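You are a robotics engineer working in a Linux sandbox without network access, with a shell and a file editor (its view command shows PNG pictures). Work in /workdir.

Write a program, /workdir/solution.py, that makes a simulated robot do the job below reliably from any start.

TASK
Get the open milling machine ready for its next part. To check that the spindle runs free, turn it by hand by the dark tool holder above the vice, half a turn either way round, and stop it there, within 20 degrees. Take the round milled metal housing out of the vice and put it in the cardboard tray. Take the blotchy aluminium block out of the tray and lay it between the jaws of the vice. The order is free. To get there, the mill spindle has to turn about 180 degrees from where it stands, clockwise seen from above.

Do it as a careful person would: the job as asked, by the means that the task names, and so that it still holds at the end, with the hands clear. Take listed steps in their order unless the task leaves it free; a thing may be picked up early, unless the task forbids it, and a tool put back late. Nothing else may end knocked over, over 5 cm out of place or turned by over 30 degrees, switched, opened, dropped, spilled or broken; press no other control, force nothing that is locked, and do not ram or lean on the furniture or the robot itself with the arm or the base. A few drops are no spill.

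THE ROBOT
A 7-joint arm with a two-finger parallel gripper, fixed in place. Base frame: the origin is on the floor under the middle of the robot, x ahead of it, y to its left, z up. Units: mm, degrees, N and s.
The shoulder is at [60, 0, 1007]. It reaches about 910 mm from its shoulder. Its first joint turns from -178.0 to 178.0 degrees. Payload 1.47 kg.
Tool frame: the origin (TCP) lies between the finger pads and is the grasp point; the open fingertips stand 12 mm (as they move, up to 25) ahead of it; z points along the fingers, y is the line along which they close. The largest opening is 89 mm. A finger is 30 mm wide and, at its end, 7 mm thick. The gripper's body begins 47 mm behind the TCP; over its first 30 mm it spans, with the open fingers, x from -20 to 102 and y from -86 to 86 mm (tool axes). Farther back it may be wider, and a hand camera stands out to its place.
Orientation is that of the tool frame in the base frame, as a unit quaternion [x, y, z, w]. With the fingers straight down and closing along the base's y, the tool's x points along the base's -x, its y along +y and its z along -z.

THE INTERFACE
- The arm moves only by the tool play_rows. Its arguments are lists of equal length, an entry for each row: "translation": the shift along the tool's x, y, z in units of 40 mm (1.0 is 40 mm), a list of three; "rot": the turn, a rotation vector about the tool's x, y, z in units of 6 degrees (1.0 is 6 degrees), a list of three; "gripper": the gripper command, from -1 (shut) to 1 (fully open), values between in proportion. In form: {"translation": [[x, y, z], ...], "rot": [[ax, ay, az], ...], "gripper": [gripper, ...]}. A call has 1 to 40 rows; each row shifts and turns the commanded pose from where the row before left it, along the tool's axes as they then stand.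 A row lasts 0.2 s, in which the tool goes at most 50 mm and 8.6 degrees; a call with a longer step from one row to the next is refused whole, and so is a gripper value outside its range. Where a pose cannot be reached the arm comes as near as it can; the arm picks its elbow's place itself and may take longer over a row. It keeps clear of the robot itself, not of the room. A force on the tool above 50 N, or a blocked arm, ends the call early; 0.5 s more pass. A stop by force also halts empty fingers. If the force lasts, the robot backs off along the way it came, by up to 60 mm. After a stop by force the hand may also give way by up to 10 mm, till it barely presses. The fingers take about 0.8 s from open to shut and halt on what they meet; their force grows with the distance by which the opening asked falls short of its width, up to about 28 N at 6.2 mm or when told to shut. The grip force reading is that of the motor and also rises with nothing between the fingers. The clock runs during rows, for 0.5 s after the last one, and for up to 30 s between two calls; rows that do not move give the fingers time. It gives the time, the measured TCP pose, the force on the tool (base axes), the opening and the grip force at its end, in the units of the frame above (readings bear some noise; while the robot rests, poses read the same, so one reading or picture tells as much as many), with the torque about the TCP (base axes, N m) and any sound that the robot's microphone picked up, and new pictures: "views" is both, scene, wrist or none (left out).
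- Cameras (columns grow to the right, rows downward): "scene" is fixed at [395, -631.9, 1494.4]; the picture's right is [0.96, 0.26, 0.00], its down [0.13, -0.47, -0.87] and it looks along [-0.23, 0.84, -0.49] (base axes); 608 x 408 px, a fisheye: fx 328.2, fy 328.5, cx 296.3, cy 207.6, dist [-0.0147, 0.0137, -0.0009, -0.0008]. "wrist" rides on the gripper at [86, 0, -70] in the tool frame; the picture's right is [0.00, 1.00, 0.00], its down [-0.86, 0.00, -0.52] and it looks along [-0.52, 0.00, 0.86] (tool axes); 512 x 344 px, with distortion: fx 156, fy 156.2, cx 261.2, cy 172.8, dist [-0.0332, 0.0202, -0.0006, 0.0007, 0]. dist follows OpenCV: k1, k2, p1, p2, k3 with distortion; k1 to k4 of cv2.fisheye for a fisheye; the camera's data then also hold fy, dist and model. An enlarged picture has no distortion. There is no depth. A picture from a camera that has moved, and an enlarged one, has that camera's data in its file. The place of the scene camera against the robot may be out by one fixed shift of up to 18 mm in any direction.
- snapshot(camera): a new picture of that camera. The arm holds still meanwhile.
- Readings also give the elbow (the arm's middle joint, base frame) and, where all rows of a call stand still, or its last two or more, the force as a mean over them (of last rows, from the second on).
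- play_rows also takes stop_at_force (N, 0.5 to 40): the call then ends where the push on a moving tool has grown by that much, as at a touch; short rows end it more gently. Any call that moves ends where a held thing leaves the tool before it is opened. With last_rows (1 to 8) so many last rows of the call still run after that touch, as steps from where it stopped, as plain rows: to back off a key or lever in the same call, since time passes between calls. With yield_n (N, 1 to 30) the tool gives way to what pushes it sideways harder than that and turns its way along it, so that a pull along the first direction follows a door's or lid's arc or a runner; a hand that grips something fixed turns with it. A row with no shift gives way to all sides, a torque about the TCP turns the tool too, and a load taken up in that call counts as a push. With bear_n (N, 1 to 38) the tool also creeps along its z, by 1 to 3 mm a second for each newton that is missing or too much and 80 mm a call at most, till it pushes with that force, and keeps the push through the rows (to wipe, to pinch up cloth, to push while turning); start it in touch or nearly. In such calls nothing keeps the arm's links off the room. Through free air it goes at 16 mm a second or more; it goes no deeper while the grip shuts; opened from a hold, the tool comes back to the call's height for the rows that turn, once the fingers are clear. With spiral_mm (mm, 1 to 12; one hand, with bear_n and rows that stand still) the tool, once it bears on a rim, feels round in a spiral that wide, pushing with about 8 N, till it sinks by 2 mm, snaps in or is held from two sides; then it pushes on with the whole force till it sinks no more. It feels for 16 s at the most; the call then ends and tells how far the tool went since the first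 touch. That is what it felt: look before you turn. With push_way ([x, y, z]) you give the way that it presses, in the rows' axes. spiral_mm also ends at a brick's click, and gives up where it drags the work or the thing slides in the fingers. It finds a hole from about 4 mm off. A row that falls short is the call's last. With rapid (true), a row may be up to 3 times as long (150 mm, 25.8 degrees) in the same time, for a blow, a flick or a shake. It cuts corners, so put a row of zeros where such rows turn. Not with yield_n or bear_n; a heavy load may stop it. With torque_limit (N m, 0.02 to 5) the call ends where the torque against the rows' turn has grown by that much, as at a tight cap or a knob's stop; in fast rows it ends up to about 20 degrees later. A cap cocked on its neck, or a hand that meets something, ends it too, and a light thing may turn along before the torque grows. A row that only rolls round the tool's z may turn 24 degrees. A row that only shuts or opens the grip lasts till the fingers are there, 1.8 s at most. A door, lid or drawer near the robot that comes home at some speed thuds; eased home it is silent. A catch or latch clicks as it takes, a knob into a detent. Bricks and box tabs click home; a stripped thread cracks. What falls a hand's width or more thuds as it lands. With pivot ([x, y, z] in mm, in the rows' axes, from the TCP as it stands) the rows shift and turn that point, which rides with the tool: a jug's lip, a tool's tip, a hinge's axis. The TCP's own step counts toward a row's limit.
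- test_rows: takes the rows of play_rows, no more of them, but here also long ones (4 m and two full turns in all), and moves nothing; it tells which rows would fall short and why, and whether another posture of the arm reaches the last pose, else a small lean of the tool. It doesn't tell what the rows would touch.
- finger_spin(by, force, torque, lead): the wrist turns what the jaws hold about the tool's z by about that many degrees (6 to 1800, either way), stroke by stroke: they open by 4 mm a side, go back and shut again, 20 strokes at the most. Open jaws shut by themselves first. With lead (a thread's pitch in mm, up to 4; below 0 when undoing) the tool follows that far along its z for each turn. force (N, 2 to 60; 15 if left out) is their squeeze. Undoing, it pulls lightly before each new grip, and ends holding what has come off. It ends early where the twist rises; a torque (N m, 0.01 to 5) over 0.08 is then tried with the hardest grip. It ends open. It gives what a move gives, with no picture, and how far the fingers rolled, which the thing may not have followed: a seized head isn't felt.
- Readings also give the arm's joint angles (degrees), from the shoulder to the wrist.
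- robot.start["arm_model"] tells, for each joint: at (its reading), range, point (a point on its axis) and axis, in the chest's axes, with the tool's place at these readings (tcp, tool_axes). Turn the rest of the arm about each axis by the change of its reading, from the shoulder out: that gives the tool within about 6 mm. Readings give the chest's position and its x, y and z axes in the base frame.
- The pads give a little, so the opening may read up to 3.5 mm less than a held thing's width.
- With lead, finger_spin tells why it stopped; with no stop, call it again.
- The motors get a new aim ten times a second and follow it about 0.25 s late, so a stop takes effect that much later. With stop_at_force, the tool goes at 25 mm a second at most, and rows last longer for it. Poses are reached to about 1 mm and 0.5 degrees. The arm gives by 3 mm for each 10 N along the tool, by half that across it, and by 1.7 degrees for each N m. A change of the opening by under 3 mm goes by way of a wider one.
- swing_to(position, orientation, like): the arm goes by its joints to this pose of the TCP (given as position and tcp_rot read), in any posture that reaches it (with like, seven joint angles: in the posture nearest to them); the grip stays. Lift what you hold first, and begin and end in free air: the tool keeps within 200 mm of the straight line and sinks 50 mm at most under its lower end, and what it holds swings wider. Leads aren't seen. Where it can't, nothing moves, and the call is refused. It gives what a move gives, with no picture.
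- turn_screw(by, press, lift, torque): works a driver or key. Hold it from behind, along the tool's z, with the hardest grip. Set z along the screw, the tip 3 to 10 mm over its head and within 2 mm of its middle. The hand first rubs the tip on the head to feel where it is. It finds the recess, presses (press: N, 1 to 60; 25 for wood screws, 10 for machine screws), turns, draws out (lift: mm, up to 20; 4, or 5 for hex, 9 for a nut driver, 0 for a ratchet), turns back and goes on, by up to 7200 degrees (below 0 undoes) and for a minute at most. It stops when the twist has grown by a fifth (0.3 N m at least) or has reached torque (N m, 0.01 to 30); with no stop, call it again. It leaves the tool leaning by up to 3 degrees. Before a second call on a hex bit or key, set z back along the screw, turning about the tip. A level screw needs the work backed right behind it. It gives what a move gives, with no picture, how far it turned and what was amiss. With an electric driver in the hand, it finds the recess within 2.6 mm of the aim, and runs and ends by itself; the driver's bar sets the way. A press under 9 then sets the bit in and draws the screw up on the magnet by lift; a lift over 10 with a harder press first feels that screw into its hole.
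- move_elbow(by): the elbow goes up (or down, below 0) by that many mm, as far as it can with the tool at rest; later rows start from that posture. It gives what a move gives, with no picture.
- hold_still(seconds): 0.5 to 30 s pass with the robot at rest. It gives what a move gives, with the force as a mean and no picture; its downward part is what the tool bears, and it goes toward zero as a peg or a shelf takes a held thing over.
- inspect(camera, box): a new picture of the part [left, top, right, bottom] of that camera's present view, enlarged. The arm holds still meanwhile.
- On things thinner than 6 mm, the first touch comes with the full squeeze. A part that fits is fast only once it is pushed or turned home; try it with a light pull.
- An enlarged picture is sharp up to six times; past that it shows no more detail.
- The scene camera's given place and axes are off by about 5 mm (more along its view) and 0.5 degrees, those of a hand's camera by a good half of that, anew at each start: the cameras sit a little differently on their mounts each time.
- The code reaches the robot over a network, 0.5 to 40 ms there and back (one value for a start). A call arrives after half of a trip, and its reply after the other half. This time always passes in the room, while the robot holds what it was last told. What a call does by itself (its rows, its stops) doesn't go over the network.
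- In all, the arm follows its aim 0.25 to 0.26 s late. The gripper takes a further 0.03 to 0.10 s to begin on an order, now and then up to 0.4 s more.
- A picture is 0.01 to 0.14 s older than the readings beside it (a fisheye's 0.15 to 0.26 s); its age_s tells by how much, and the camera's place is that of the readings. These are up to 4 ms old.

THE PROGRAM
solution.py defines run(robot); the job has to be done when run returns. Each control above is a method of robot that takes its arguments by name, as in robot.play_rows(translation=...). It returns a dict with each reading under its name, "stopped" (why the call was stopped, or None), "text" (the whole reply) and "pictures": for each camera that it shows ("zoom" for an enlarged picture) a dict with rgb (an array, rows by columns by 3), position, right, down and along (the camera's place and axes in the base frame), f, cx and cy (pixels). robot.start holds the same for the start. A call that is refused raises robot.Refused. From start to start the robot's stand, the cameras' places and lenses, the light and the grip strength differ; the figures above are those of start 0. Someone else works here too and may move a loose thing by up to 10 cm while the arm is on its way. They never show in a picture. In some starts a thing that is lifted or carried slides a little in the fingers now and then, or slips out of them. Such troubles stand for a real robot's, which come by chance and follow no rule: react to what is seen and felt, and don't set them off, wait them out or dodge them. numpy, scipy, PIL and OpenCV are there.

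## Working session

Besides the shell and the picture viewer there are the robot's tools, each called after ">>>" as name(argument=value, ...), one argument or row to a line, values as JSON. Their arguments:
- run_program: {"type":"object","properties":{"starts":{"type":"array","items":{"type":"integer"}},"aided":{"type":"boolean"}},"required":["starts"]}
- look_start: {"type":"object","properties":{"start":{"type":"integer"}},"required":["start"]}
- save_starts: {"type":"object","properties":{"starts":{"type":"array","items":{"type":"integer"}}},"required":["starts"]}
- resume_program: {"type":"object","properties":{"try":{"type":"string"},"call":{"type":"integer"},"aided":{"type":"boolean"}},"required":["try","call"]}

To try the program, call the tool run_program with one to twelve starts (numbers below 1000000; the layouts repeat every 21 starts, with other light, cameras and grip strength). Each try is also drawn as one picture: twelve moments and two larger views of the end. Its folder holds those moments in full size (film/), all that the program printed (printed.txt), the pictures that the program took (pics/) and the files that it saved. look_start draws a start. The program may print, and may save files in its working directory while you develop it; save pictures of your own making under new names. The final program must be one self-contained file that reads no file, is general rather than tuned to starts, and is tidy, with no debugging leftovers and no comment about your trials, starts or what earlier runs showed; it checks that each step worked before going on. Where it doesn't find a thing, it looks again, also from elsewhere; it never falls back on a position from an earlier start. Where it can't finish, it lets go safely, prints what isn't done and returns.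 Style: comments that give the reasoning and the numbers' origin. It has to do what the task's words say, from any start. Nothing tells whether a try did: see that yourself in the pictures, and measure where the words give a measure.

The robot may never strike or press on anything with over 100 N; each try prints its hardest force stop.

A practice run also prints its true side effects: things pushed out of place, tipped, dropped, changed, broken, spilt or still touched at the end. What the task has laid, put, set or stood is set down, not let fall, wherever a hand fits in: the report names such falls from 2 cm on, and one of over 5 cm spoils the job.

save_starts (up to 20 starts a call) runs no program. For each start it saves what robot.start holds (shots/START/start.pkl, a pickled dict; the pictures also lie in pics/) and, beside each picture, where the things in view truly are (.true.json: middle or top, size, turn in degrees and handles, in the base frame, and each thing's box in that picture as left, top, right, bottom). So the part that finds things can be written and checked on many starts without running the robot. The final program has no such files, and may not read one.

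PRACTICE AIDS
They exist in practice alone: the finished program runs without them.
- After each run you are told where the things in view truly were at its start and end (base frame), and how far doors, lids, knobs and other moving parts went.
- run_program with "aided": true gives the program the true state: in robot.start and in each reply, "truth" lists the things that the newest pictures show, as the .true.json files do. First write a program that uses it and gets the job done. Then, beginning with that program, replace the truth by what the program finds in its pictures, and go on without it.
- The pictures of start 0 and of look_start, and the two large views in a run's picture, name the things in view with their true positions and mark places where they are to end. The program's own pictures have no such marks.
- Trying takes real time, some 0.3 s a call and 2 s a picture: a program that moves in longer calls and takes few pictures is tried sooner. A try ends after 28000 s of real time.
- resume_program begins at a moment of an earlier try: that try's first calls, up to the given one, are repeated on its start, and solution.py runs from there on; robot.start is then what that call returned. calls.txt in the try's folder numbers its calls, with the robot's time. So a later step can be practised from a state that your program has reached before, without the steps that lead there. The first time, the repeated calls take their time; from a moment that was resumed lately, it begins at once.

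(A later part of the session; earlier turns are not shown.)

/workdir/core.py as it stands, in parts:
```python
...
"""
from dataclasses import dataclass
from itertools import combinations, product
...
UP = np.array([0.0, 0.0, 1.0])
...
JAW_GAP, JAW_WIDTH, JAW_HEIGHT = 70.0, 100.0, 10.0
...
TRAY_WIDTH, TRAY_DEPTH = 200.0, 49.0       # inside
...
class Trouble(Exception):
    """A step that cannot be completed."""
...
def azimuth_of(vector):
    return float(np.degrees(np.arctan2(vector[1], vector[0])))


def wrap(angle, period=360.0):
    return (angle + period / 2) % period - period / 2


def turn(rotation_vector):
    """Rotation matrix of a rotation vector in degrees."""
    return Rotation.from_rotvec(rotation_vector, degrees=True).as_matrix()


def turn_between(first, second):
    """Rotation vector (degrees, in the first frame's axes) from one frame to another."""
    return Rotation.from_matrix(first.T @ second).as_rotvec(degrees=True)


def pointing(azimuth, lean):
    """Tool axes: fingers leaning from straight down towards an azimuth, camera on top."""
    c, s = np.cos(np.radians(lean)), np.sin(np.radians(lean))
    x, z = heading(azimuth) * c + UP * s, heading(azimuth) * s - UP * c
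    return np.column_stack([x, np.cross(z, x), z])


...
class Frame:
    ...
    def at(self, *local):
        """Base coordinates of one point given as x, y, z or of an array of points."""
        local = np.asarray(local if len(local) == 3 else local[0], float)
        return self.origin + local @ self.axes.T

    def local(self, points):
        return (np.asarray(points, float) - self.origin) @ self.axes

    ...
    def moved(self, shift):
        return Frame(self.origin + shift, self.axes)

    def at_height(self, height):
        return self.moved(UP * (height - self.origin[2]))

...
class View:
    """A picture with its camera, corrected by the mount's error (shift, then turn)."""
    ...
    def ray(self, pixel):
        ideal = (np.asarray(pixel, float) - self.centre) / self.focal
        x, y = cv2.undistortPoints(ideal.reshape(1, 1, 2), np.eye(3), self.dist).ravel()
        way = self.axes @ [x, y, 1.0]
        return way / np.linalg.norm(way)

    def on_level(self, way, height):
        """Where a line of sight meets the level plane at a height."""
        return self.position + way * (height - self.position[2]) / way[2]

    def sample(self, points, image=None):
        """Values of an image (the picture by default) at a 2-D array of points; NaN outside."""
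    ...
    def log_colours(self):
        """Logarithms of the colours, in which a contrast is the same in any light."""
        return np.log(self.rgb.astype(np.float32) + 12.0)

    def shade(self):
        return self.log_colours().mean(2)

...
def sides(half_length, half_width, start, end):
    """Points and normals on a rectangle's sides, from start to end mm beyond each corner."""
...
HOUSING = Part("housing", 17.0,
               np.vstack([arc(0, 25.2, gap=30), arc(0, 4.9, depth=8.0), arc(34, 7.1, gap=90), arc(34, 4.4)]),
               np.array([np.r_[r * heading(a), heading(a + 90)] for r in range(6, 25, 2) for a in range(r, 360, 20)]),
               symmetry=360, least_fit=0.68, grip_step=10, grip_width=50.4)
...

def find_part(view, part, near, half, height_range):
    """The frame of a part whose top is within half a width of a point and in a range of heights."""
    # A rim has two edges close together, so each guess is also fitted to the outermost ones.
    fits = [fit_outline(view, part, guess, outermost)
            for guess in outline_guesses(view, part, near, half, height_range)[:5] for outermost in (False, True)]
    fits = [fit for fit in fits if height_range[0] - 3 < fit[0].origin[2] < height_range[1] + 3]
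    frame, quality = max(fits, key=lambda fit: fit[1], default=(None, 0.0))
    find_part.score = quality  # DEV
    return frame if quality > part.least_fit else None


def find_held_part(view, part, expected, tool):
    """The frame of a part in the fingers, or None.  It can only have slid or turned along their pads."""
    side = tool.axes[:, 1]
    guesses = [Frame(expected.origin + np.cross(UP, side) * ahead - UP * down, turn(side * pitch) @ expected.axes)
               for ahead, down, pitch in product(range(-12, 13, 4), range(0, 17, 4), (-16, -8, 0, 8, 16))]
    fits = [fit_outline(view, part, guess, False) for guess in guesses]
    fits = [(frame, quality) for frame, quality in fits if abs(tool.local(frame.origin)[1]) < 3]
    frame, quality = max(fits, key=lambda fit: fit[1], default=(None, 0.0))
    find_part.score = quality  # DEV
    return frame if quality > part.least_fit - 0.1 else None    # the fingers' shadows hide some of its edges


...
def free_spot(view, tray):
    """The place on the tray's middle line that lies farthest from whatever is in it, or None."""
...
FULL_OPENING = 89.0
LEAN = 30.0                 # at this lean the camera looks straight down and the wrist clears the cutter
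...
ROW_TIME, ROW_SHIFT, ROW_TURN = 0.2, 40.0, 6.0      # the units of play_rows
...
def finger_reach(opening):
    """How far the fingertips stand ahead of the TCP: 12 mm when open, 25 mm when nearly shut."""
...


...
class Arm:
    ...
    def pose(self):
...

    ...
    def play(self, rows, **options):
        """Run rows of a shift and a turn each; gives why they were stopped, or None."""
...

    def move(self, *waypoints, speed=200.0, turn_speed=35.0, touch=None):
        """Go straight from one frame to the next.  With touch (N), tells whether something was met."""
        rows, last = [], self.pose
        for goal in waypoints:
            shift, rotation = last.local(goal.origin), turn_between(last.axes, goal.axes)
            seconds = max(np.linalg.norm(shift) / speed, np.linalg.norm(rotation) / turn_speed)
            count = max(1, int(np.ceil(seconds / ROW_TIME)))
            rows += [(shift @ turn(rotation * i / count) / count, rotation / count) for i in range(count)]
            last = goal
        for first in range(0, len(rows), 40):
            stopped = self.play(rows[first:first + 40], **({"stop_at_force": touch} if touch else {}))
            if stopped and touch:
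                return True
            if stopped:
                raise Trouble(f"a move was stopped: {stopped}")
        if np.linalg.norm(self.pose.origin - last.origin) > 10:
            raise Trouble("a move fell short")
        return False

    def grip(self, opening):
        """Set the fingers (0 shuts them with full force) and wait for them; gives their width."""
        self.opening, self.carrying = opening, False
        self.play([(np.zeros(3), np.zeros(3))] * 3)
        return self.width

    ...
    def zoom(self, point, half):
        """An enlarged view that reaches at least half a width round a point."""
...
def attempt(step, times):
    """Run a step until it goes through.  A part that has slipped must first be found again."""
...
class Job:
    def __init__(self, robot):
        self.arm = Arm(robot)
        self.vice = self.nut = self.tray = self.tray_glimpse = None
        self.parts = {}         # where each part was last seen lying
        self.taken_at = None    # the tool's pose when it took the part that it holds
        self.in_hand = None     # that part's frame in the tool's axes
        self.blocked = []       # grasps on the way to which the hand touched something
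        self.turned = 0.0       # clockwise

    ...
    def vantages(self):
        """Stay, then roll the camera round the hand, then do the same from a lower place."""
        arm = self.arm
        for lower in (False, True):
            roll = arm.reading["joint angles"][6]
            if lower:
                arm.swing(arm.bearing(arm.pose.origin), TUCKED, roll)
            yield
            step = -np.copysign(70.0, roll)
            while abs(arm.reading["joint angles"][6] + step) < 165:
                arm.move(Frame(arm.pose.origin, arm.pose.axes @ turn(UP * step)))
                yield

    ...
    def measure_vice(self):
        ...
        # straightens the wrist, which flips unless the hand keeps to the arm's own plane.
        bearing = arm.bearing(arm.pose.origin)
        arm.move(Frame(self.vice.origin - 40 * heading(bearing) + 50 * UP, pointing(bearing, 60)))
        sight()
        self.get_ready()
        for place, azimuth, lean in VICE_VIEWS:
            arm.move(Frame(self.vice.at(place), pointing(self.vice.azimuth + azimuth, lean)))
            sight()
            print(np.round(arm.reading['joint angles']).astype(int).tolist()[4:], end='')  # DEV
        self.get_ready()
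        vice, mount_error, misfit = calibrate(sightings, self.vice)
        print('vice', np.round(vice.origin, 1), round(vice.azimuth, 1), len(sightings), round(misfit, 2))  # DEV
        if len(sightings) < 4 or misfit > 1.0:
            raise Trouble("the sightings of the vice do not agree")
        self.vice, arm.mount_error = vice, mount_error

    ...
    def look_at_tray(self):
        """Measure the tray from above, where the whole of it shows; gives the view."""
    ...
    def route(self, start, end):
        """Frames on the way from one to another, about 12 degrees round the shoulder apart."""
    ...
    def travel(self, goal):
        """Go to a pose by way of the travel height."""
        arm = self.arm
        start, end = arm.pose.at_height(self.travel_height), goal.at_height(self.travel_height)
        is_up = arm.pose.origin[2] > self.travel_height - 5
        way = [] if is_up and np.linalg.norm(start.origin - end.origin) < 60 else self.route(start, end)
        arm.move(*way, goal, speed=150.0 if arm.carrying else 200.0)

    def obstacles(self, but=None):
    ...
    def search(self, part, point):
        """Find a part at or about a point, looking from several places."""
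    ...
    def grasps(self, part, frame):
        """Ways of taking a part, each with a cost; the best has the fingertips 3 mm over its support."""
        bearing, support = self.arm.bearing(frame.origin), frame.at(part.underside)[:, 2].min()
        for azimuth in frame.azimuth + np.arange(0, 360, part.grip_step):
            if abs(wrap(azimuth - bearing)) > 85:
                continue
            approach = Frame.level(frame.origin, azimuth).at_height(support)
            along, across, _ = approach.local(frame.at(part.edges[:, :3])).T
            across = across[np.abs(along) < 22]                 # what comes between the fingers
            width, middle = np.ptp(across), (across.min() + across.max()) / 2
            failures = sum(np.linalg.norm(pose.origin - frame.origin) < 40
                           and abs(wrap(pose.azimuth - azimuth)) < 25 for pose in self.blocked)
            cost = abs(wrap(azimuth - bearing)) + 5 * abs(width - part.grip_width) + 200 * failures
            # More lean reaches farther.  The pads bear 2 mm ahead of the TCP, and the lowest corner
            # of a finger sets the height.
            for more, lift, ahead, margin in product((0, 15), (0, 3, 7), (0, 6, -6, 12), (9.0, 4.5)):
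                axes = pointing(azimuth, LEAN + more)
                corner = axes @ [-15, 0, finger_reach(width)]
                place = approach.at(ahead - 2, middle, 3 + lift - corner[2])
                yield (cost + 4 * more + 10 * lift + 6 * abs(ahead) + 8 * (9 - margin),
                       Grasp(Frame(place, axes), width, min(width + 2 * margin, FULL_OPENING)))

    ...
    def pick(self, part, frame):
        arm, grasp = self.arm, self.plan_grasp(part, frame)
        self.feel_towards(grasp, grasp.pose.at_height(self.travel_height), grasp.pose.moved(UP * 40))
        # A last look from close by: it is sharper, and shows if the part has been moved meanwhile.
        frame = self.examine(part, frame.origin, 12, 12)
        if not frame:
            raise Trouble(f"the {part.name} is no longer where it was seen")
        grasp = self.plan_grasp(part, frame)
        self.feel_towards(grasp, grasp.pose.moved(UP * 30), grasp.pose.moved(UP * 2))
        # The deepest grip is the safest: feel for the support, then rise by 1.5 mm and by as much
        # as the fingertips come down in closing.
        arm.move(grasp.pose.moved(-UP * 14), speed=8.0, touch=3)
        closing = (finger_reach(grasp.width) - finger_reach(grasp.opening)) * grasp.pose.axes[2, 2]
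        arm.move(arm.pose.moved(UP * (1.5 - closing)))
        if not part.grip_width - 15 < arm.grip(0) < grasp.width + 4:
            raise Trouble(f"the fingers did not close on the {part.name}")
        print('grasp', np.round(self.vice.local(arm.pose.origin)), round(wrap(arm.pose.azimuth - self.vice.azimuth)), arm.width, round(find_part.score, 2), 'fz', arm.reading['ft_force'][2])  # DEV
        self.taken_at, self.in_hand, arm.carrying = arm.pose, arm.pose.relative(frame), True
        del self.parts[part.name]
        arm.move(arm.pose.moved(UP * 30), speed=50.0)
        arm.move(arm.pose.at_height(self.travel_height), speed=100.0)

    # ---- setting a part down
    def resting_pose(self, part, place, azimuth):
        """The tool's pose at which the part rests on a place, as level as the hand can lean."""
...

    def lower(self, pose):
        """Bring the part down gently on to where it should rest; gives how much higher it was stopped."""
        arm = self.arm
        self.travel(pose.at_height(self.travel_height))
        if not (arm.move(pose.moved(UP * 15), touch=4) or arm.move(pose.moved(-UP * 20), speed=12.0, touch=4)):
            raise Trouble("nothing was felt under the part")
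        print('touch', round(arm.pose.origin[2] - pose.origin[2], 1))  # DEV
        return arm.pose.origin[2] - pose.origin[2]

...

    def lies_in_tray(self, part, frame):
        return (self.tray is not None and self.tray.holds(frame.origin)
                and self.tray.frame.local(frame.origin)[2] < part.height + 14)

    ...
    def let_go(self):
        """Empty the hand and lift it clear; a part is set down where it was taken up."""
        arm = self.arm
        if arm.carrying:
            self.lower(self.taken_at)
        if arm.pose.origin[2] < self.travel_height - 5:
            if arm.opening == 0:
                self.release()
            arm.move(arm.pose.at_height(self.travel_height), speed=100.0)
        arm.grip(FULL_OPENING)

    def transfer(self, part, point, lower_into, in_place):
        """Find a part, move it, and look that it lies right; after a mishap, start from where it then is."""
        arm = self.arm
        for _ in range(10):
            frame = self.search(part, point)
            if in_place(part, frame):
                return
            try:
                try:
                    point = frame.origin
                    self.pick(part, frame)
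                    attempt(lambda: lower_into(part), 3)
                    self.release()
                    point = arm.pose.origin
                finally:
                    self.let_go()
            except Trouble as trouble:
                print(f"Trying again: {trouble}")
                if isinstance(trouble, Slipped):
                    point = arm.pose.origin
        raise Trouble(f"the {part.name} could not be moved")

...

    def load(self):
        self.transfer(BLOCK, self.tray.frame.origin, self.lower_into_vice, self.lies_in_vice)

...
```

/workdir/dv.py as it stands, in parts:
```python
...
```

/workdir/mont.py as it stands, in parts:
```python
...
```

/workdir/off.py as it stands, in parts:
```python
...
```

>>> run_program(
  starts=[22,7,82,6],
)

```text
start 22: the program ran to its end; ended at 167 s after 110 calls; force stops 0; side effects: none; picture: runs/018_start22/film.png
truly, at the start (base frame, mm): mill spindle middle [502.0, 290.0, 1273.0], turned to 0.0 degrees (shut 0.0, open 360.0); milled metal housing middle [497.0, 285.0, 944.0], turned -135.0 degrees; cardboard tray middle [289.0, -561.0, 886.0], turned -136.0 degrees; tarnished aluminium block middle [268.0, -540.0, 873.0], turned -135.0 degrees; machine vice top [502.0, 290.0, 930.0], turned -135.0 degrees; screen console middle [362.0, -237.0, 902.0], turned -135.0 degrees; console run button middle [346.0, -361.0, 940.0], slid to -0.0 (shut 0.0, open 2.0); braided console lead middle [213.0, -222.0, 845.0]
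truly, at the end (base frame, mm): mill spindle middle [502.0, 290.0, 1272.0], turned to 180.3 degrees (shut 0.0, open 360.0); milled metal housing middle [344.0, -621.0, 871.0], turned 144.0 degrees; cardboard tray middle [289.0, -561.0, 886.0], turned -136.0 degrees; tarnished aluminium block middle [504.0, 291.0, 940.0], turned -45.0 degrees; machine vice top [502.0, 290.0, 930.0], turned -135.0 degrees; vice jaw middle [541.0, 329.0, 935.0], slid to 0.0 (shut 0.0, open 19.0); vice valve middle [14.0, 368.0, 1070.0], turned to 0.0 degrees (shut 0.0, open 90.0); cycle start button middle [18.0, 371.0, 1290.0], slid to -0.0 (shut 0.0, open 4.0)
truly, parts that move: mill spindle turns from 0 (shut) to 360 (open) degrees: 0 at the start, 0 to 180.3 on the way, 180.3 at the end; console run button slides from 0 (shut) to 2 (open) mm: -0 at the start, -0 to -0 on the way, -0 at the end; vice jaw slides from 0 (shut) to 19 (open) mm: 0 at the start, 0 to 0 on the way, 0 at the end; vice valve turns from 0 (shut) to 90 (open) degrees: 0 at the start, 0 to 0 on the way, 0 at the end; spindle head slides from 0 (shut) to 250 (open) mm: 0 at the start, 0 to 1 on the way, 1 at the end; cycle start button slides from 0 (shut) to 4 (open) mm: -0 at the start, -0 to -0 on the way, -0 at the end
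[29, 56, -89][-16, 38, 40][2, 38, -16]vice [501.4 289.4 928.7] 44.9 5 0.15
nut [  0.  -0. 326.]
turned 180 188
found housing [ 0.  0. 15.] -179 0.91
grasp [-0. -0. 30.] -11 51.1 0.92 fz -0.1
tray [-751. -454.  -67.] 438
touch 4.2
tray [-750. -453.  -61.] 431
found housing [-753. -542.  -48.] 99 1.0
tray [-751. -453.  -61.] 431
found block [-751. -423.  -47.] 0 0.97
grasp [-751. -421.  -39.] -90 63.4 0.96 fz 0.0
hand [-3.  0. -1.] -2 0.86
touch 0.2
found block [ 2. -0. 21.] 90 0.94
The machine is ready.
166.7

start 7: the program ran to its end; ended at 239 s after 188 calls; force stops 0; side effects: spare on the floor; picture: runs/018_start7/film.png
truly, at the start (base frame, mm): mill spindle middle [502.0, 290.0, 1273.0], turned to 0.0 degrees (shut 0.0, open 360.0); milled metal housing middle [497.0, 285.0, 944.0], turned -135.0 degrees; cardboard tray middle [289.0, -561.0, 886.0], turned -136.0 degrees; tarnished aluminium block middle [268.0, -540.0, 873.0], turned -135.0 degrees; machine vice top [502.0, 290.0, 930.0], turned -135.0 degrees; screen console middle [362.0, -237.0, 902.0], turned -135.0 degrees; console run button middle [346.0, -361.0, 940.0], slid to -0.0 (shut 0.0, open 2.0); braided console lead middle [213.0, -222.0, 845.0]
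truly, at the end (base frame, mm): mill spindle middle [502.0, 290.0, 1272.0], turned to 179.7 degrees (shut 0.0, open 360.0); milled metal housing middle [346.0, -622.0, 871.0], turned 144.0 degrees; cardboard tray middle [289.0, -561.0, 886.0], turned -136.0 degrees; machine vice top [502.0, 290.0, 930.0], turned -135.0 degrees; vice jaw middle [541.0, 329.0, 935.0], slid to 0.0 (shut 0.0, open 19.0); cycle start button middle [18.0, 371.0, 1290.0], slid to -0.0 (shut 0.0, open 4.0)
truly, parts that move: mill spindle turns from 0 (shut) to 360 (open) degrees: 0 at the start, 0 to 179.7 on the way, 179.7 at the end; console run button slides from 0 (shut) to 2 (open) mm: -0 at the start, -0 to -0 on the way, -0 at the end; vice jaw slides from 0 (shut) to 19 (open) mm: 0 at the start, 0 to 0 on the way, 0 at the end; vice valve turns from 0 (shut) to 90 (open) degrees: 0 at the start, 0 to 0 on the way, 0 at the end; cycle start button slides from 0 (shut) to 4 (open) mm: -0 at the start, -0 to -0 on the way, -0 at the end; spindle head slides from 0 (shut) to 250 (open) mm: 0 at the start, 0 to 0.9 on the way, 0.9 at the end
[27, 56, -86][-16, 39, 40][1, 40, -16]vice [502.5 290.3 929.3] 45.0 5 0.2
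nut [  2.   0. 325.]
turned 180 178
found housing [ 1.  0. 22.] 180 0.91
grasp [ 0.  0. 31.] -10 51.2 0.95 fz 0.2
tray [-753. -500.  -64.] 340
touch 2.8
tray [-754. -453.  -61.] 434
found housing [-754. -542.  -49.] 99 0.98
tray [-754. -450.  -62.] 433
found block [-752. -422.  -48.] 0 0.97
grasp [-753. -419.  -40.] -90 63.8 0.96 fz -0.7
Trying again: the part slipped out of the fingers
found block [ -10. -159.  -49.] 91 0.99
grasp [ -12. -158.  -43.] 1 63.7 0.96 fz 0.3
Trying again: the part slipped out of the fingers
found block [ -10. -159.  -50.] 91 0.99
grasp [ -12. -160.  -44.] 1 63.6 0.98 fz 2.3
hand None None 0.6
Trying again: the part slipped out of the fingers
Gave up laying the block in the vice: the block was not found
Not done: laying the block in the vice
238.9

start 82: the program ran to its end; ended at 170 s after 150 calls; force stops 0; side effects: milled metal housing was let fall 3 cm into its place; picture: runs/018_start82/film.png
truly, at the start (base frame, mm): mill spindle middle [250.0, 610.0, 1273.0], turned to 0.0 degrees (shut 0.0, open 360.0); milled metal housing middle [250.0, 603.0, 944.0], turned -90.0 degrees; cardboard tray middle [701.0, -143.0, 886.0], turned -91.0 degrees; tarnished aluminium block middle [671.0, -142.0, 873.0], turned -90.0 degrees; machine vice top [250.0, 610.0, 930.0], turned -90.0 degrees; console run button middle [600.0, 40.0, 940.0], slid to -0.0 (shut 0.0, open 2.0); screen console middle [524.0, 139.0, 902.0], turned -90.0 degrees; braided console lead middle [408.0, 44.0, 845.0]
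truly, at the end (base frame, mm): mill spindle middle [250.0, 610.0, 1272.0], turned to 179.0 degrees (shut 0.0, open 360.0); milled metal housing middle [283.0, 606.0, 951.0], turned -27.0 degrees; cardboard tray middle [701.0, -143.0, 886.0], turned -91.0 degrees; tarnished aluminium block middle [671.0, -142.0, 873.0], turned -90.0 degrees; machine vice top [250.0, 610.0, 930.0], turned -90.0 degrees; vice valve middle [-150.0, 320.0, 1070.0], turned to 0.0 degrees (shut 0.0, open 90.0); vice jaw middle [250.0, 665.0, 935.0], slid to 0.0 (shut 0.0, open 19.0); coolant reservoir lid middle [-150.0, 287.0, 826.0], turned to -0.0 degrees (shut 0.0, open 92.0)
truly, parts that move: mill spindle turns from 0 (shut) to 360 (open) degrees: 0 at the start, 0 to 179.1 on the way, 179 at the end; console run button slides from 0 (shut) to 2 (open) mm: -0 at the start, -0 to -0 on the way, -0 at the end; vice valve turns from 0 (shut) to 90 (open) degrees: 0 at the start, 0 to 0 on the way, 0 at the end; vice jaw slides from 0 (shut) to 19 (open) mm: 0 at the start, 0 to 0 on the way, 0 at the end; coolant reservoir lid turns from 0 (shut) to 92 (open) degrees: -0 at the start, -0 to -0 on the way, -0 at the end; spindle head slides from 0 (shut) to 250 (open) mm: 0 at the start, 0 to 0.9 on the way, 0.9 at the end
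[44, 71, -97][-13, 38, 30][16, 43, -33]vice [250.  610.6 929.7] 90.1 5 0.11
nut [ -0.  -0. 325.]
turned 180 180
found housing [ 1. -1. 22.] 180 0.93
grasp [ 0.  1. 30.] -20 51.2 0.91 fz 0.0
Trying again: the part slipped out of the fingers
Gave up putting the housing in the tray: the housing was not found
Not done: putting the housing in the tray; laying the block in the vice
169.6

start 6: the program ran to its end; ended at 293 s after 218 calls; force stops 0; side effects: part on the floor; picture: runs/018_start6/film.png
truly, at the start (base frame, mm): mill spindle middle [431.0, 361.0, 1273.0], turned to 0.0 degrees (shut 0.0, open 360.0); milled metal housing middle [426.0, 355.0, 944.0], turned -135.0 degrees; cardboard tray middle [218.0, -491.0, 886.0], turned -136.0 degrees; tarnished aluminium block middle [197.0, -469.0, 873.0], turned -135.0 degrees; machine vice top [431.0, 361.0, 930.0], turned -135.0 degrees; screen console middle [292.0, -166.0, 902.0], turned -135.0 degrees; console run button middle [276.0, -290.0, 940.0], slid to -0.0 (shut 0.0, open 2.0)
truly, at the end (base frame, mm): mill spindle middle [431.0, 361.0, 1272.0], turned to 178.5 degrees (shut 0.0, open 360.0); cardboard tray middle [218.0, -491.0, 886.0], turned -136.0 degrees; tarnished aluminium block middle [197.0, -469.0, 873.0], turned -135.0 degrees; machine vice top [431.0, 361.0, 930.0], turned -135.0 degrees; vice jaw middle [470.0, 399.0, 935.0], slid to 0.0 (shut 0.0, open 19.0)
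truly, parts that move: mill spindle turns from 0 (shut) to 360 (open) degrees: 0 at the start, 0 to 178.5 on the way, 178.5 at the end; console run button slides from 0 (shut) to 2 (open) mm: -0 at the start, -0 to -0 on the way, -0 at the end; vice jaw slides from 0 (shut) to 19 (open) mm: 0 at the start, 0 to 0 on the way, 0 at the end; spindle head slides from 0 (shut) to 250 (open) mm: 0 at the start, 0 to 1 on the way, 1 at the end
[20, 46, -70][-16, 44, 53][-1, 40, 0]vice [431.3 360.2 928.9] 44.4 5 0.13
nut [  1.  -0. 325.]
turned 180 174
found housing [ 1.  0. 22.] 180 0.93
grasp [ 1.  1. 30.] 0 50.7 0.95 fz 0.9
Trying again: the part slipped out of the fingers
found housing [-419. -284.   16.] 169 0.71
Trying again: the fingers did not close on the housing
found housing [-430. -272.   30.] -167 0.75
Trying again: the fingers did not close on the housing
found housing [-434. -270.   25.] 165 0.76
Trying again: the fingers did not close on the housing
found housing [-435. -269.   28.] 123 0.81
Trying again: the fingers did not close on the housing
found housing [-435. -268.   28.] 123 0.79
Trying again: the fingers did not close on the housing
found housing [-434. -268.   28.] -165 0.8
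Trying again: the fingers did not close on the housing
found housing [-435. -268.   28.] 122 0.81
Trying again: the fingers did not close on the housing
found housing [-435. -268.   28.] 122 0.8
Trying again: the fingers did not close on the housing
found housing [-434. -268.   28.] -164 0.76
Trying again: the fingers did not close on the housing
Gave up putting the housing in the tray: the housing could not be moved
Not done: putting the housing in the tray; laying the block in the vice
293.1
```

```bash
cd /workdir && for s in 7 82 6; do echo "== $s"; awk '$1>=78' runs/018_start$s/calls.txt | awk '{printf "%s:%s:%s ", $1,$2,substr($4,1,4)}' | cut -c1-1500; echo; done; python mont.py -c4 -s0.6 -g0.8 $(ls runs/018_start82/pics/*zoom.png | sed -n '17,24p') $(ls runs/018_start6/pics/*zoom.png | sed -n '19,30p')
```

```text
== 7
78:115.9:play 79:117.4:play 80:118.9:play 81:120.9:play 82:120.9:snap 83:122.8:play 84:122.8:insp 85:125.1:play 86:125.1:snap 87:126.6:play 88:126.6:insp 89:131.6:play 90:131.6:insp 91:133.8:play 92:135.8:play 93:136.6:play 94:138.1:play 95:139.2:play 96:140.9:play 97:149.1:play 98:150.3:hold 99:152.2:play 100:153.5:play 101:153.6:insp 102:153.8:insp 103:155.7:insp 104:162.7:play 105:162.7:insp 106:165.0:play 107:167.2:play 108:168.0:play 109:169.5:play 110:170.8:play 111:173.2:play 112:174.3:hold 113:176.3:play 114:177.8:play 115:177.8:insp 116:178.1:insp 117:179.9:insp 118:185.7:play 119:185.7:insp 120:188.0:play 121:190.0:play 122:190.8:play 123:192.3:play 124:193.6:play 125:195.2:play 126:196.3:play 127:196.3:insp 128:198.1:play 129:199.2:hold 130:201.1:play 131:202.5:play 132:202.5:insp 133:202.7:insp 134:204.4:insp 135:204.6:insp 136:204.7:insp 137:204.9:insp 138:206.0:play 139:206.0:insp 140:206.2:insp 141:207.8:insp 142:207.9:insp 143:208.1:insp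 144:208.3:insp 145:210.0:play 146:210.0:insp 147:210.2:insp 148:211.9:insp 149:212.1:insp 150:212.2:insp 151:212.4:insp 152:214.7:play 153:214.7:insp 154:214.9:insp 155:216.5:insp 156:216.6:insp 157:216.8:insp 158:216.9:insp 159:218.6:play 160:218.7:insp 161:218.9:insp 162:220.4:insp 163:220.6:insp 164:220.8:insp 165:220.9:insp 166:222.8:play 167:222.8:insp 168:223.0:insp 169:224.5:insp 170:224.7:insp 171:224.8:insp 172:225.0:insp 173:226.7:play 174:226.7:insp 175:226.9:insp 176:228.5:insp 177:228.7:insp 178:228.8:insp 179:229

== 82
78:94.5:play 79:96.5:swin 80:99.0:play 81:99.0:insp 82:101.8:play 83:101.8:insp 84:104.1:play 85:106.9:play 86:107.6:play 87:109.1:play 88:110.5:play 89:111.4:play 90:112.4:play 91:113.5:hold 92:115.4:play 93:116.3:play 94:116.3:insp 95:116.7:insp 96:120.4:insp 97:120.7:insp 98:120.9:insp 99:121.2:insp 100:122.2:play 101:122.2:insp 102:122.5:insp 103:126.1:insp 104:126.4:insp 105:126.6:insp 106:126.9:insp 107:128.6:play 108:128.6:insp 109:129.0:insp 110:132.7:insp 111:132.9:insp 112:133.2:insp 113:133.4:insp 114:135.4:play 115:135.4:insp 116:135.7:insp 117:139.4:insp 118:139.7:insp 119:139.9:insp 120:140.2:insp 121:142.0:play 122:142.0:insp 123:142.3:insp 124:146.1:insp 125:146.3:insp 126:146.6:insp 127:146.8:insp 128:148.8:play 129:148.8:insp 130:149.1:insp 131:152.8:insp 132:153.0:insp 133:153.3:insp 134:153.5:insp 135:155.3:play 136:155.3:insp 137:155.6:insp 138:158.9:insp 139:159.2:insp 140:159.4:insp 141:159.6:insp 142:161.3:play 143:161.3:insp 144:161.6:insp 145:164.7:insp 146:164.9:insp 147:165.1:insp 148:165.3:insp 149:166.7:play 150:169.6:play 

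== 6
78:105.3:insp 79:106.5:play 80:106.5:insp 81:106.8:insp 82:110.6:insp 83:110.8:insp 84:111.1:insp 85:111.3:insp 86:113.1:play 87:113.1:insp 88:113.5:insp 89:117.1:insp 90:117.3:insp 91:117.6:insp 92:117.8:insp 93:120.0:play 94:120.0:insp 95:120.4:insp 96:124.1:insp 97:124.4:insp 98:124.7:insp 99:124.9:insp 100:127.7:play 101:127.7:insp 102:128.0:insp 103:131.5:insp 104:131.8:insp 105:132.0:insp 106:132.2:insp 107:135.4:play 108:135.4:insp 109:135.8:insp 110:139.4:insp 111:143.6:play 112:143.6:insp 113:145.9:play 114:148.6:play 115:149.3:play 116:151.2:play 117:152.8:play 118:153.8:play 119:154.7:play 120:156.6:play 121:157.8:play 122:157.8:insp 123:160.2:play 124:160.2:insp 125:163.1:play 126:165.5:play 127:166.2:play 128:167.9:play 129:169.2:play 130:170.1:play 131:171.0:play 132:172.9:play 133:174.1:play 134:174.2:insp 135:176.7:play 136:176.7:insp 137:179.2:play 138:181.9:play 139:182.6:play 140:184.5:play 141:185.8:play 142:186.8:play 143:187.7:play 144:189.4:play 145:190.9:play 146:190.9:insp 147:193.4:play 148:193.4:insp 149:196.0:play 150:198.8:play 151:199.5:play 152:201.2:play 153:202.5:play 154:203.4:play 155:204.3:play 156:206.0:play 157:207.1:play 158:207.1:insp 159:209.6:play 160:209.6:insp 161:212.7:play 162:215.2:play 163:215.9:play 164:217.6:play 165:218.9:play 166:219.8:play 167:220.7:play 168:222.7:play 169:224.2:play 170:224.2:insp 171:226.7:play 172:226.7:insp 173:230.2:play 174:232.9:play 175:233.6:play 176:235.3:play 177:236.6:play 178:237.5:play 179:238
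```

View /workdir/m.png

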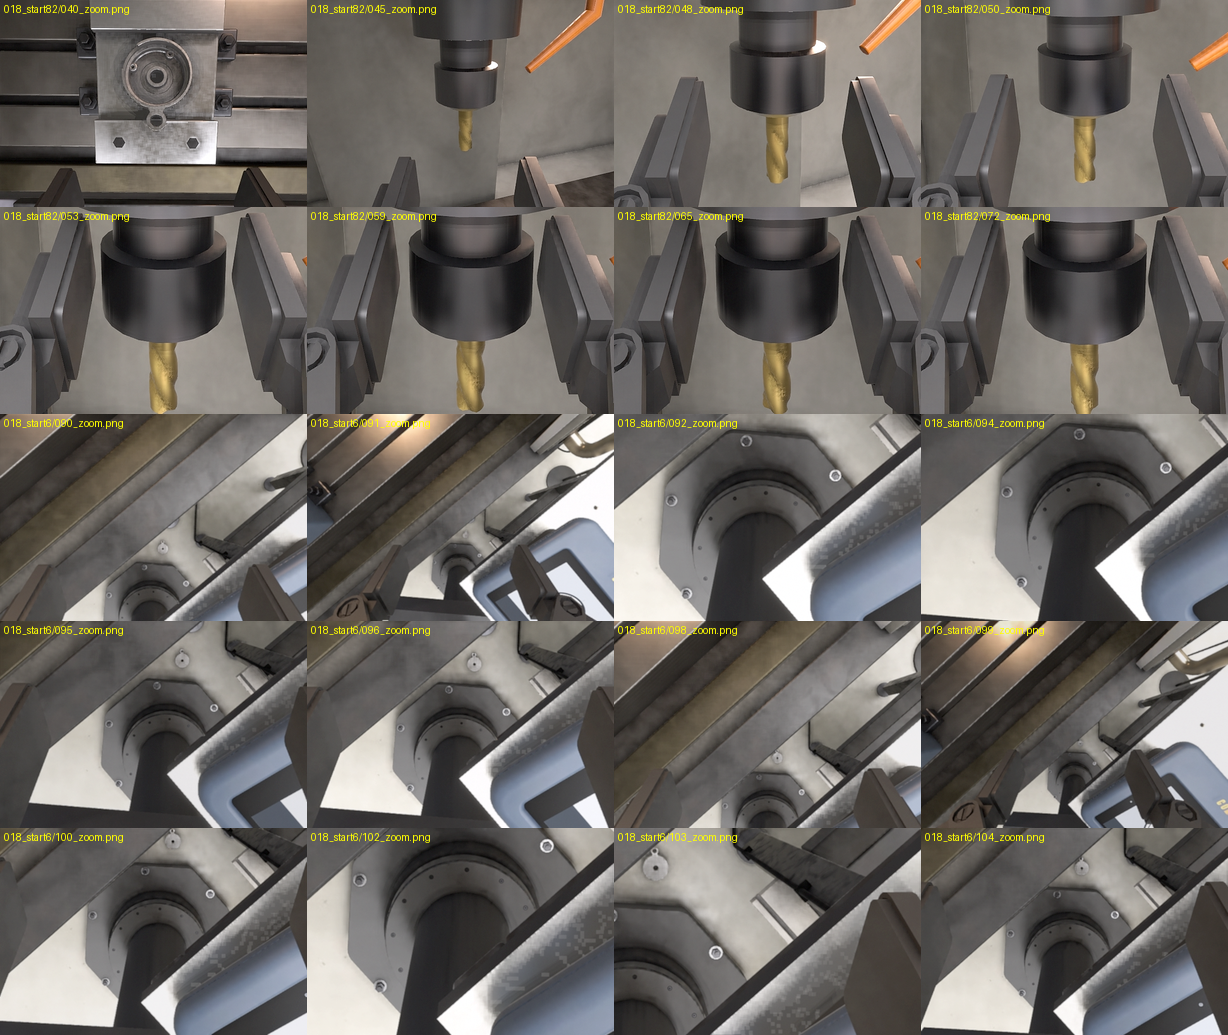

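```bash
cd /workdir && python - <<'E'
import glob
for s in (7,82):
    fs=sorted(glob.glob(f'runs/018_start{s}/pics/*.png')); print(s,' '.join(f.split('/')[-1][:5] for f in fs[14:52]))
E
```

```text
7 042_z 048_z 054_z 061_z 067_z 073_z 076_z 086_w 088_w 101_w 103_z 105_w 108_z 110_z 124_z 125_z 126_z 129_z 140_z 141_z 142_z 145_z 154_z 159_z 160_z 161_z 162_z 163_z 164_z 166_z 167_z 168_z 170_z 171_z 172_z 174_z 175_z 176_z
82 019_w 020_z 021_z 022_z 024_w 025_z 029_z 031_z 035_z 037_z 040_z 045_z 048_z 050_z 053_z 059_z 065_z 072_z 078_z 084_z 091_z 097_z 100_z 113_z 114_z 115_z 117_z 118_z 119_z 121_z 122_z 123_z 124_z 125_z 126_z 129_z 130_z 131_z
```

```bash
cd /workdir && python mont.py -c4 -s0.6 -g0.8 runs/018_start7/pics/{086_wrist,088_wrist,110_zoom,126_zoom,145_zoom,154_zoom,159_zoom,160_zoom}.png runs/018_start82/pics/{100,113,114,115}_zoom.png runs/016_start7/pics/$(ls runs/016_start7/pics | grep wrist.png | tail -12 | head -3 | tr '\n' ' ' | sed 's/ \([0-9]\)/ runs\/016_start7\/pics\/\1/g')
```

```text
(no output)
```

View /workdir/m.png

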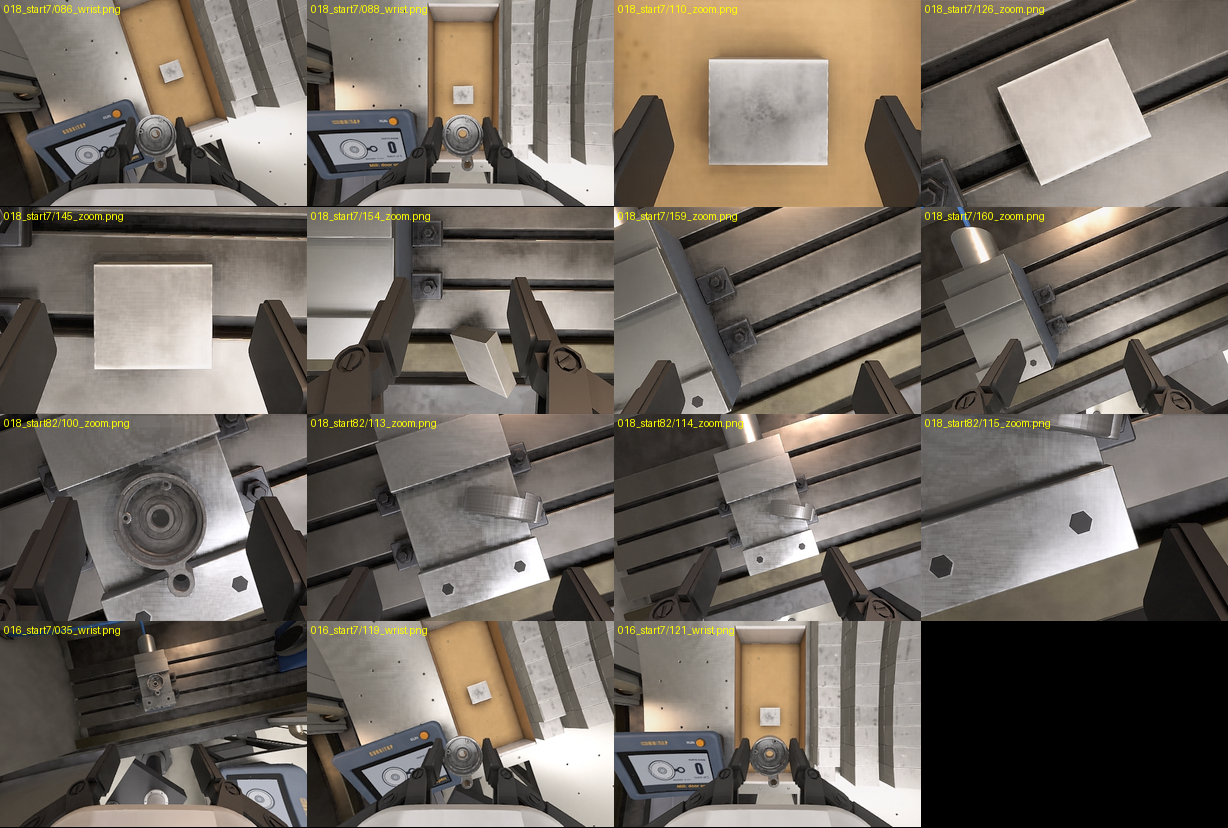

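```bash
cd /workdir && cat > t26.py <<'E'
from off import *
import glob,re
for run in ('018_start6','018_start7','018_start22','016_start19','015_start5','015_start40','014_start0'):
    V0=View(geo.load(f'runs/{run}/pics/000_wrist.png')); c=V0.log_colours(); cast=np.median(c[...,0]-c[...,2]); out=[]
    for f in sorted(glob.glob(f'runs/{run}/pics/*zoom.png'))[16:][-14:]:
        c=View(geo.load(f)).log_colours()[150:194,234:278]; out.append('%.2f'%(np.median(c[...,0]-c[...,2])-cast))
    print(run,'%.2f'%cast,*out)
E
python t26.py; python mont.py -c4 -s0.6 $(ls runs/018_start6/pics/*zoom.png | tail -4)
```

```text
018_start6 0.09 -0.11 -0.11 -0.12 -0.11 -0.12 -0.11 -0.12 -0.11 -0.12 -0.11 -0.12 -0.11 -0.12 -0.11
018_start7 0.12 -0.10 0.02 0.03 0.03 -0.10 0.15 0.00 0.06 0.00 0.01 -0.01 -0.01 -0.02 -0.02
018_start22 0.07 -0.00 -0.01 -0.11 0.53 -0.05 0.02 -0.00
016_start19 0.08 -0.04 -0.03 -0.03 -0.03 -0.03 -0.03 0.01 0.00 -0.08 0.57 -0.01 0.05 0.03
015_start5 0.18 -0.00 -0.02 -0.01 -0.04 -0.11 -0.07 -0.05 -0.06 -0.05 0.02 0.02 0.01 -0.01
015_start40 0.04 0.02 0.02 -0.07 -0.04 -0.02 0.04 0.03
014_start0 0.11 0.00 -0.01 -0.11 0.54 -0.05 0.01 -0.00
```

View /workdir/m.png

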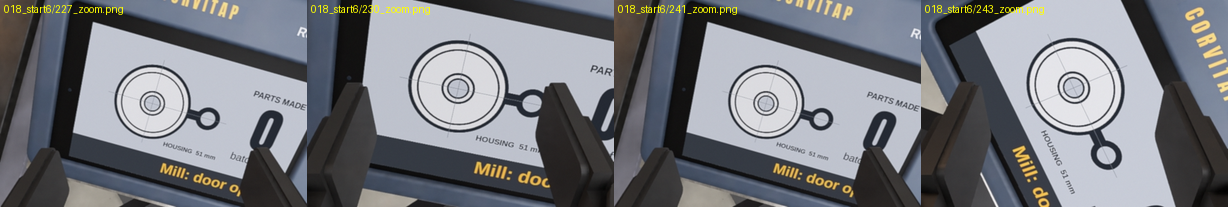

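```bash
cd /workdir && python - <<'E'
p='src/c_parts.py'; s=open(p).read()
s=s[:s.index("\n\ndef find_held_part")]
s=s.replace('''def find_part(view''','''def is_drawing(view, part, frame):
    """The console shows the housing in black lines on white; no real edge is so much darker than both its sides."""
    points, normals = frame.at(part.edges[:, :3]), part.edges[:, 3:] @ frame.axes.T
    profiles = view.sample(points[:, None] + np.linspace(-5, 5, 21)[:, None] * normals[:, None], view.shade())
    is_drawing.v = np.median(np.nan_to_num(profiles[:, [0, -1]].min(1) - profiles.min(1)))  # DEV
    return np.median(np.nan_to_num(profiles[:, [0, -1]].min(1) - profiles.min(1))) > 0.8


def find_part(view''')
s=s.replace("    return frame if quality > part.least_fit else None","    return frame if quality > part.least_fit and not is_drawing(view, part, frame) else None")
open(p,'w').write(s)

p='src/e_arm.py'; s=open(p).read()
old=s[s.index("    def move(self"):s.index("    def grip(self")]
new='''    def move(self, *waypoints, speed=200.0, touch=None):
        """Go straight from one frame to the next.  With touch (N), tells whether something was met."""
        options = {"stop_at_force": touch} if touch else {"rapid": speed > 250}
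        turn_speed = 100.0 if speed > 250 else 35.0
        rows, last = [], self.pose
        for goal in waypoints:
            shift, rotation = last.local(goal.origin), turn_between(last.axes, goal.axes)
            seconds = max(np.linalg.norm(shift) / speed, np.linalg.norm(rotation) / turn_speed)
            count = max(1, int(np.ceil(seconds / ROW_TIME)))
            rows += [(shift @ turn(rotation * i / count) / count, rotation / count) for i in range(count)]
            last = goal
        for first in range(0, len(rows), 40):
            stopped = self.play(rows[first:first + 40], **options)
            if stopped and touch:
                return True
            if stopped:
                raise Trouble(f"a move was stopped: {stopped}")
        if np.linalg.norm(self.pose.origin - last.origin) > 10:
            raise Trouble("a move fell short")
        return False

'''
s=s.replace(old,new); open(p,'w').write(s)

p='src/f_job.py'; s=open(p).read()
s=s.replace("        self.vice = self.nut = self.tray = self.tray_glimpse = None\n","        self.vice = self.nut = self.tray = self.tray_glimpse = None\n        self.spot = None        # a free place in the tray\n")
s=s.replace("        arm.move(*way, goal, speed=150.0 if arm.carrying else 200.0)\n",'''        arm.move(*way, goal)

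    def carry(self, goal):
        """Take a part to a pose in one brisk move: one that fell between machine and bench would be lost."""
        arm = self.arm
        if np.linalg.norm((goal.origin - arm.pose.origin)[:2]) < 60:
            arm.move(arm.pose.at_height(max(goal.origin[2], arm.pose.origin[2])), goal, speed=100.0)
            return
        # The empty hand has come along this route, so it is free.  Rapid rows cut corners unless they pause.
        way = self.route(arm.pose.at_height(self.travel_height), goal.at_height(self.travel_height))
        arm.move(way[0], *way, way[-1], goal, speed=600.0)
''')
s=s.replace('''            # More lean reaches farther.  The pads bear 2 mm ahead of the TCP, and the lowest corner
            # of a finger sets the height.
''','''            # More lean reaches farther.  The fingers' lowest corners go beside the part's middle: there
            # they hold it deepest, and it has no lever to swing on.
''')
s=s.replace('''                corner = axes @ [-15, 0, finger_reach(width)]
                place = approach.at(ahead - 2, middle, 3 + lift - corner[2])
''','''                place = approach.at(ahead, middle, 3 + lift) - axes @ [-15, 0, finger_reach(width)]
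''')
s=s.replace('''        arm.move(arm.pose.moved(UP * 30), speed=50.0)
        arm.move(arm.pose.at_height(self.travel_height), speed=100.0)
''','''        arm.move(arm.pose.moved(UP * 25), speed=70.0)
''')
old=s[s.index("    def lower(self, pose)"):s.index("    def lies_in_tray")]
new='''    def lower(self, pose, clear):
        """Bring the part to a clear height over a pose, then gently down; gives how much higher it stopped."""
        arm = self.arm
        self.carry(pose.moved(UP * clear))
        if not arm.move(pose.moved(UP * 12), touch=4):
            self.set_down = True            # from here, it is in its place even if it slips
            if not arm.move(pose.moved(-UP * 20), speed=12.0, touch=4):
                raise Trouble("nothing was felt under the part")
        print('touch', round(arm.pose.origin[2] - pose.origin[2], 1))  # DEV
        return arm.pose.origin[2] - pose.origin[2]

    def release(self):
        self.arm.grip(min(self.arm.width + 16, FULL_OPENING))
        self.arm.move(self.arm.pose.moved(UP * 30), speed=100.0)

    def choose_spot(self):
        spot = free_spot(self.look_at_tray(), self.tray)
        if spot is None:
            raise Trouble("there is no free place in the tray")
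        self.spot = spot

    def lower_into_tray(self, part):
        # The way down is felt from over the rim, in case the tray has been moved.  The floor's
        # height is seen to within 8 mm; a touch much higher is on the rim or on the block.
        for _ in range(3):
            if self.lower(self.resting_pose(part, self.spot, self.tray.frame.azimuth), TRAY_DEPTH + 18) < 17:
                return
            self.choose_spot()
        raise Trouble(f"the {part.name} met something above the tray's floor")

    def lower_into_vice(self, part):
        skew = wrap(azimuth_of(pointing(0, LEAN) @ self.in_hand.axes[:, 0]), 90)
        self.lower(self.resting_pose(part, self.vice.origin, self.vice.azimuth - skew), JAW_HEIGHT + 22)

'''
s=s.replace(old,new)
s=s.replace("            self.lower(self.taken_at)\n","            self.lower(self.taken_at, self.travel_height - self.taken_at.origin[2])\n")
s=s.replace("        self.blocked = [] ","        self.set_down = False   # whether that part came down by hand, as against falling\n        self.blocked = [] ")
old=s[s.index("        arm = self.arm\n        for _ in range(10):"):s.index("    def load")]
new='''        arm, self.set_down = self.arm, False
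        for tries_left in reversed(range(12)):
            frame = self.search(part, point)
            # A part that fell into its place is taken up and set down properly, while tries are left.
            if in_place(part, frame) and (self.set_down or tries_left < 6):
                return
            try:
                try:
                    point, self.set_down = frame.origin, False
                    self.pick(part, frame)
                    lower_into(part)
                    point, self.set_down = arm.pose.origin, True
                finally:
                    self.let_go() if not self.set_down else None
            except Trouble as trouble:
                print(f"Trying again: {trouble}")
        raise Trouble(f"the {part.name} could not be moved")

    def unload(self):
        attempt(self.choose_spot, 2)
        self.transfer(HOUSING, self.vice.origin, self.lower_into_tray, self.lies_in_tray)

'''
new=new[:new.index("            try:\n                try:")]+'''            point, self.set_down = frame.origin, False
            try:
                self.pick(part, frame)
                lower_into(part)
                self.release()
                point, self.set_down = arm.pose.origin, True
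            except Trouble as trouble:
                print(f"Trying again: {trouble}")
                if isinstance(trouble, Slipped):
                    point = arm.pose.origin
                    print('at', np.round(self.vice.local(point)))  # DEV
            self.let_go()
'''+new[new.index("        raise Trouble(f\"the {part.name} could not be moved"):]
s=s.replace(old,new)
s=s.replace('''            self.lower(self.taken_at, self.travel_height - self.taken_at.origin[2])
''','''            with suppress(Slipped):
                self.lower(self.taken_at, self.travel_height - self.taken_at.origin[2])
''')
s=s.replace("            print(np.round(arm.reading['joint angles']).astype(int).tolist()[4:], end='')  # DEV\n","")
open(p,'w').write(s)
p='src/a_head.py'; s=open(p).read()
s=s.replace("from dataclasses","from contextlib import suppress\nfrom dataclasses"); open(p,'w').write(s)
E
./build.sh && cp core.py solution.py && cat > t27.py <<'E'
from off import *
import glob
for run,k in (('018_start6',4),('018_start22',7),('016_start19',7),('015_start5',13),('015_start40',7),('016_start82',12)):
    out=[]
    for f in sorted(glob.glob(f'runs/{run}/pics/*zoom.png'))[-k:]:
        V=View(geo.load(f))
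        for z in (950,882):
            top=V.on_level(V.ray((256,172)),z); is_drawing.v=-1
            r=find_part(V,HOUSING,top,20,(z-15,z+15))
            if is_drawing.v>=0: out.append('%.2f/%.2f'%(find_part.score,is_drawing.v))
    print(run,*out)
E
python t27.py
```

```text
018_start6 0.81/1.02 0.79/0.74 0.84/1.04 0.77/0.77
018_start22 0.90/0.03 0.78/0.15 0.93/0.04 0.69/0.33 1.00/0.00
016_start19 0.89/0.04 0.77/0.12 0.89/0.04 0.76/0.32 0.99/0.00
015_start5 0.90/0.01 0.72/0.09 0.94/0.08 0.75/0.22 0.96/0.02 0.75/0.12 0.78/0.05 0.80/0.13 0.99/0.00
015_start40 0.94/0.07 0.71/0.25 0.90/0.09 0.69/0.34 0.98/0.01
016_start82 0.90/0.24 0.90/0.25 0.89/0.23
```

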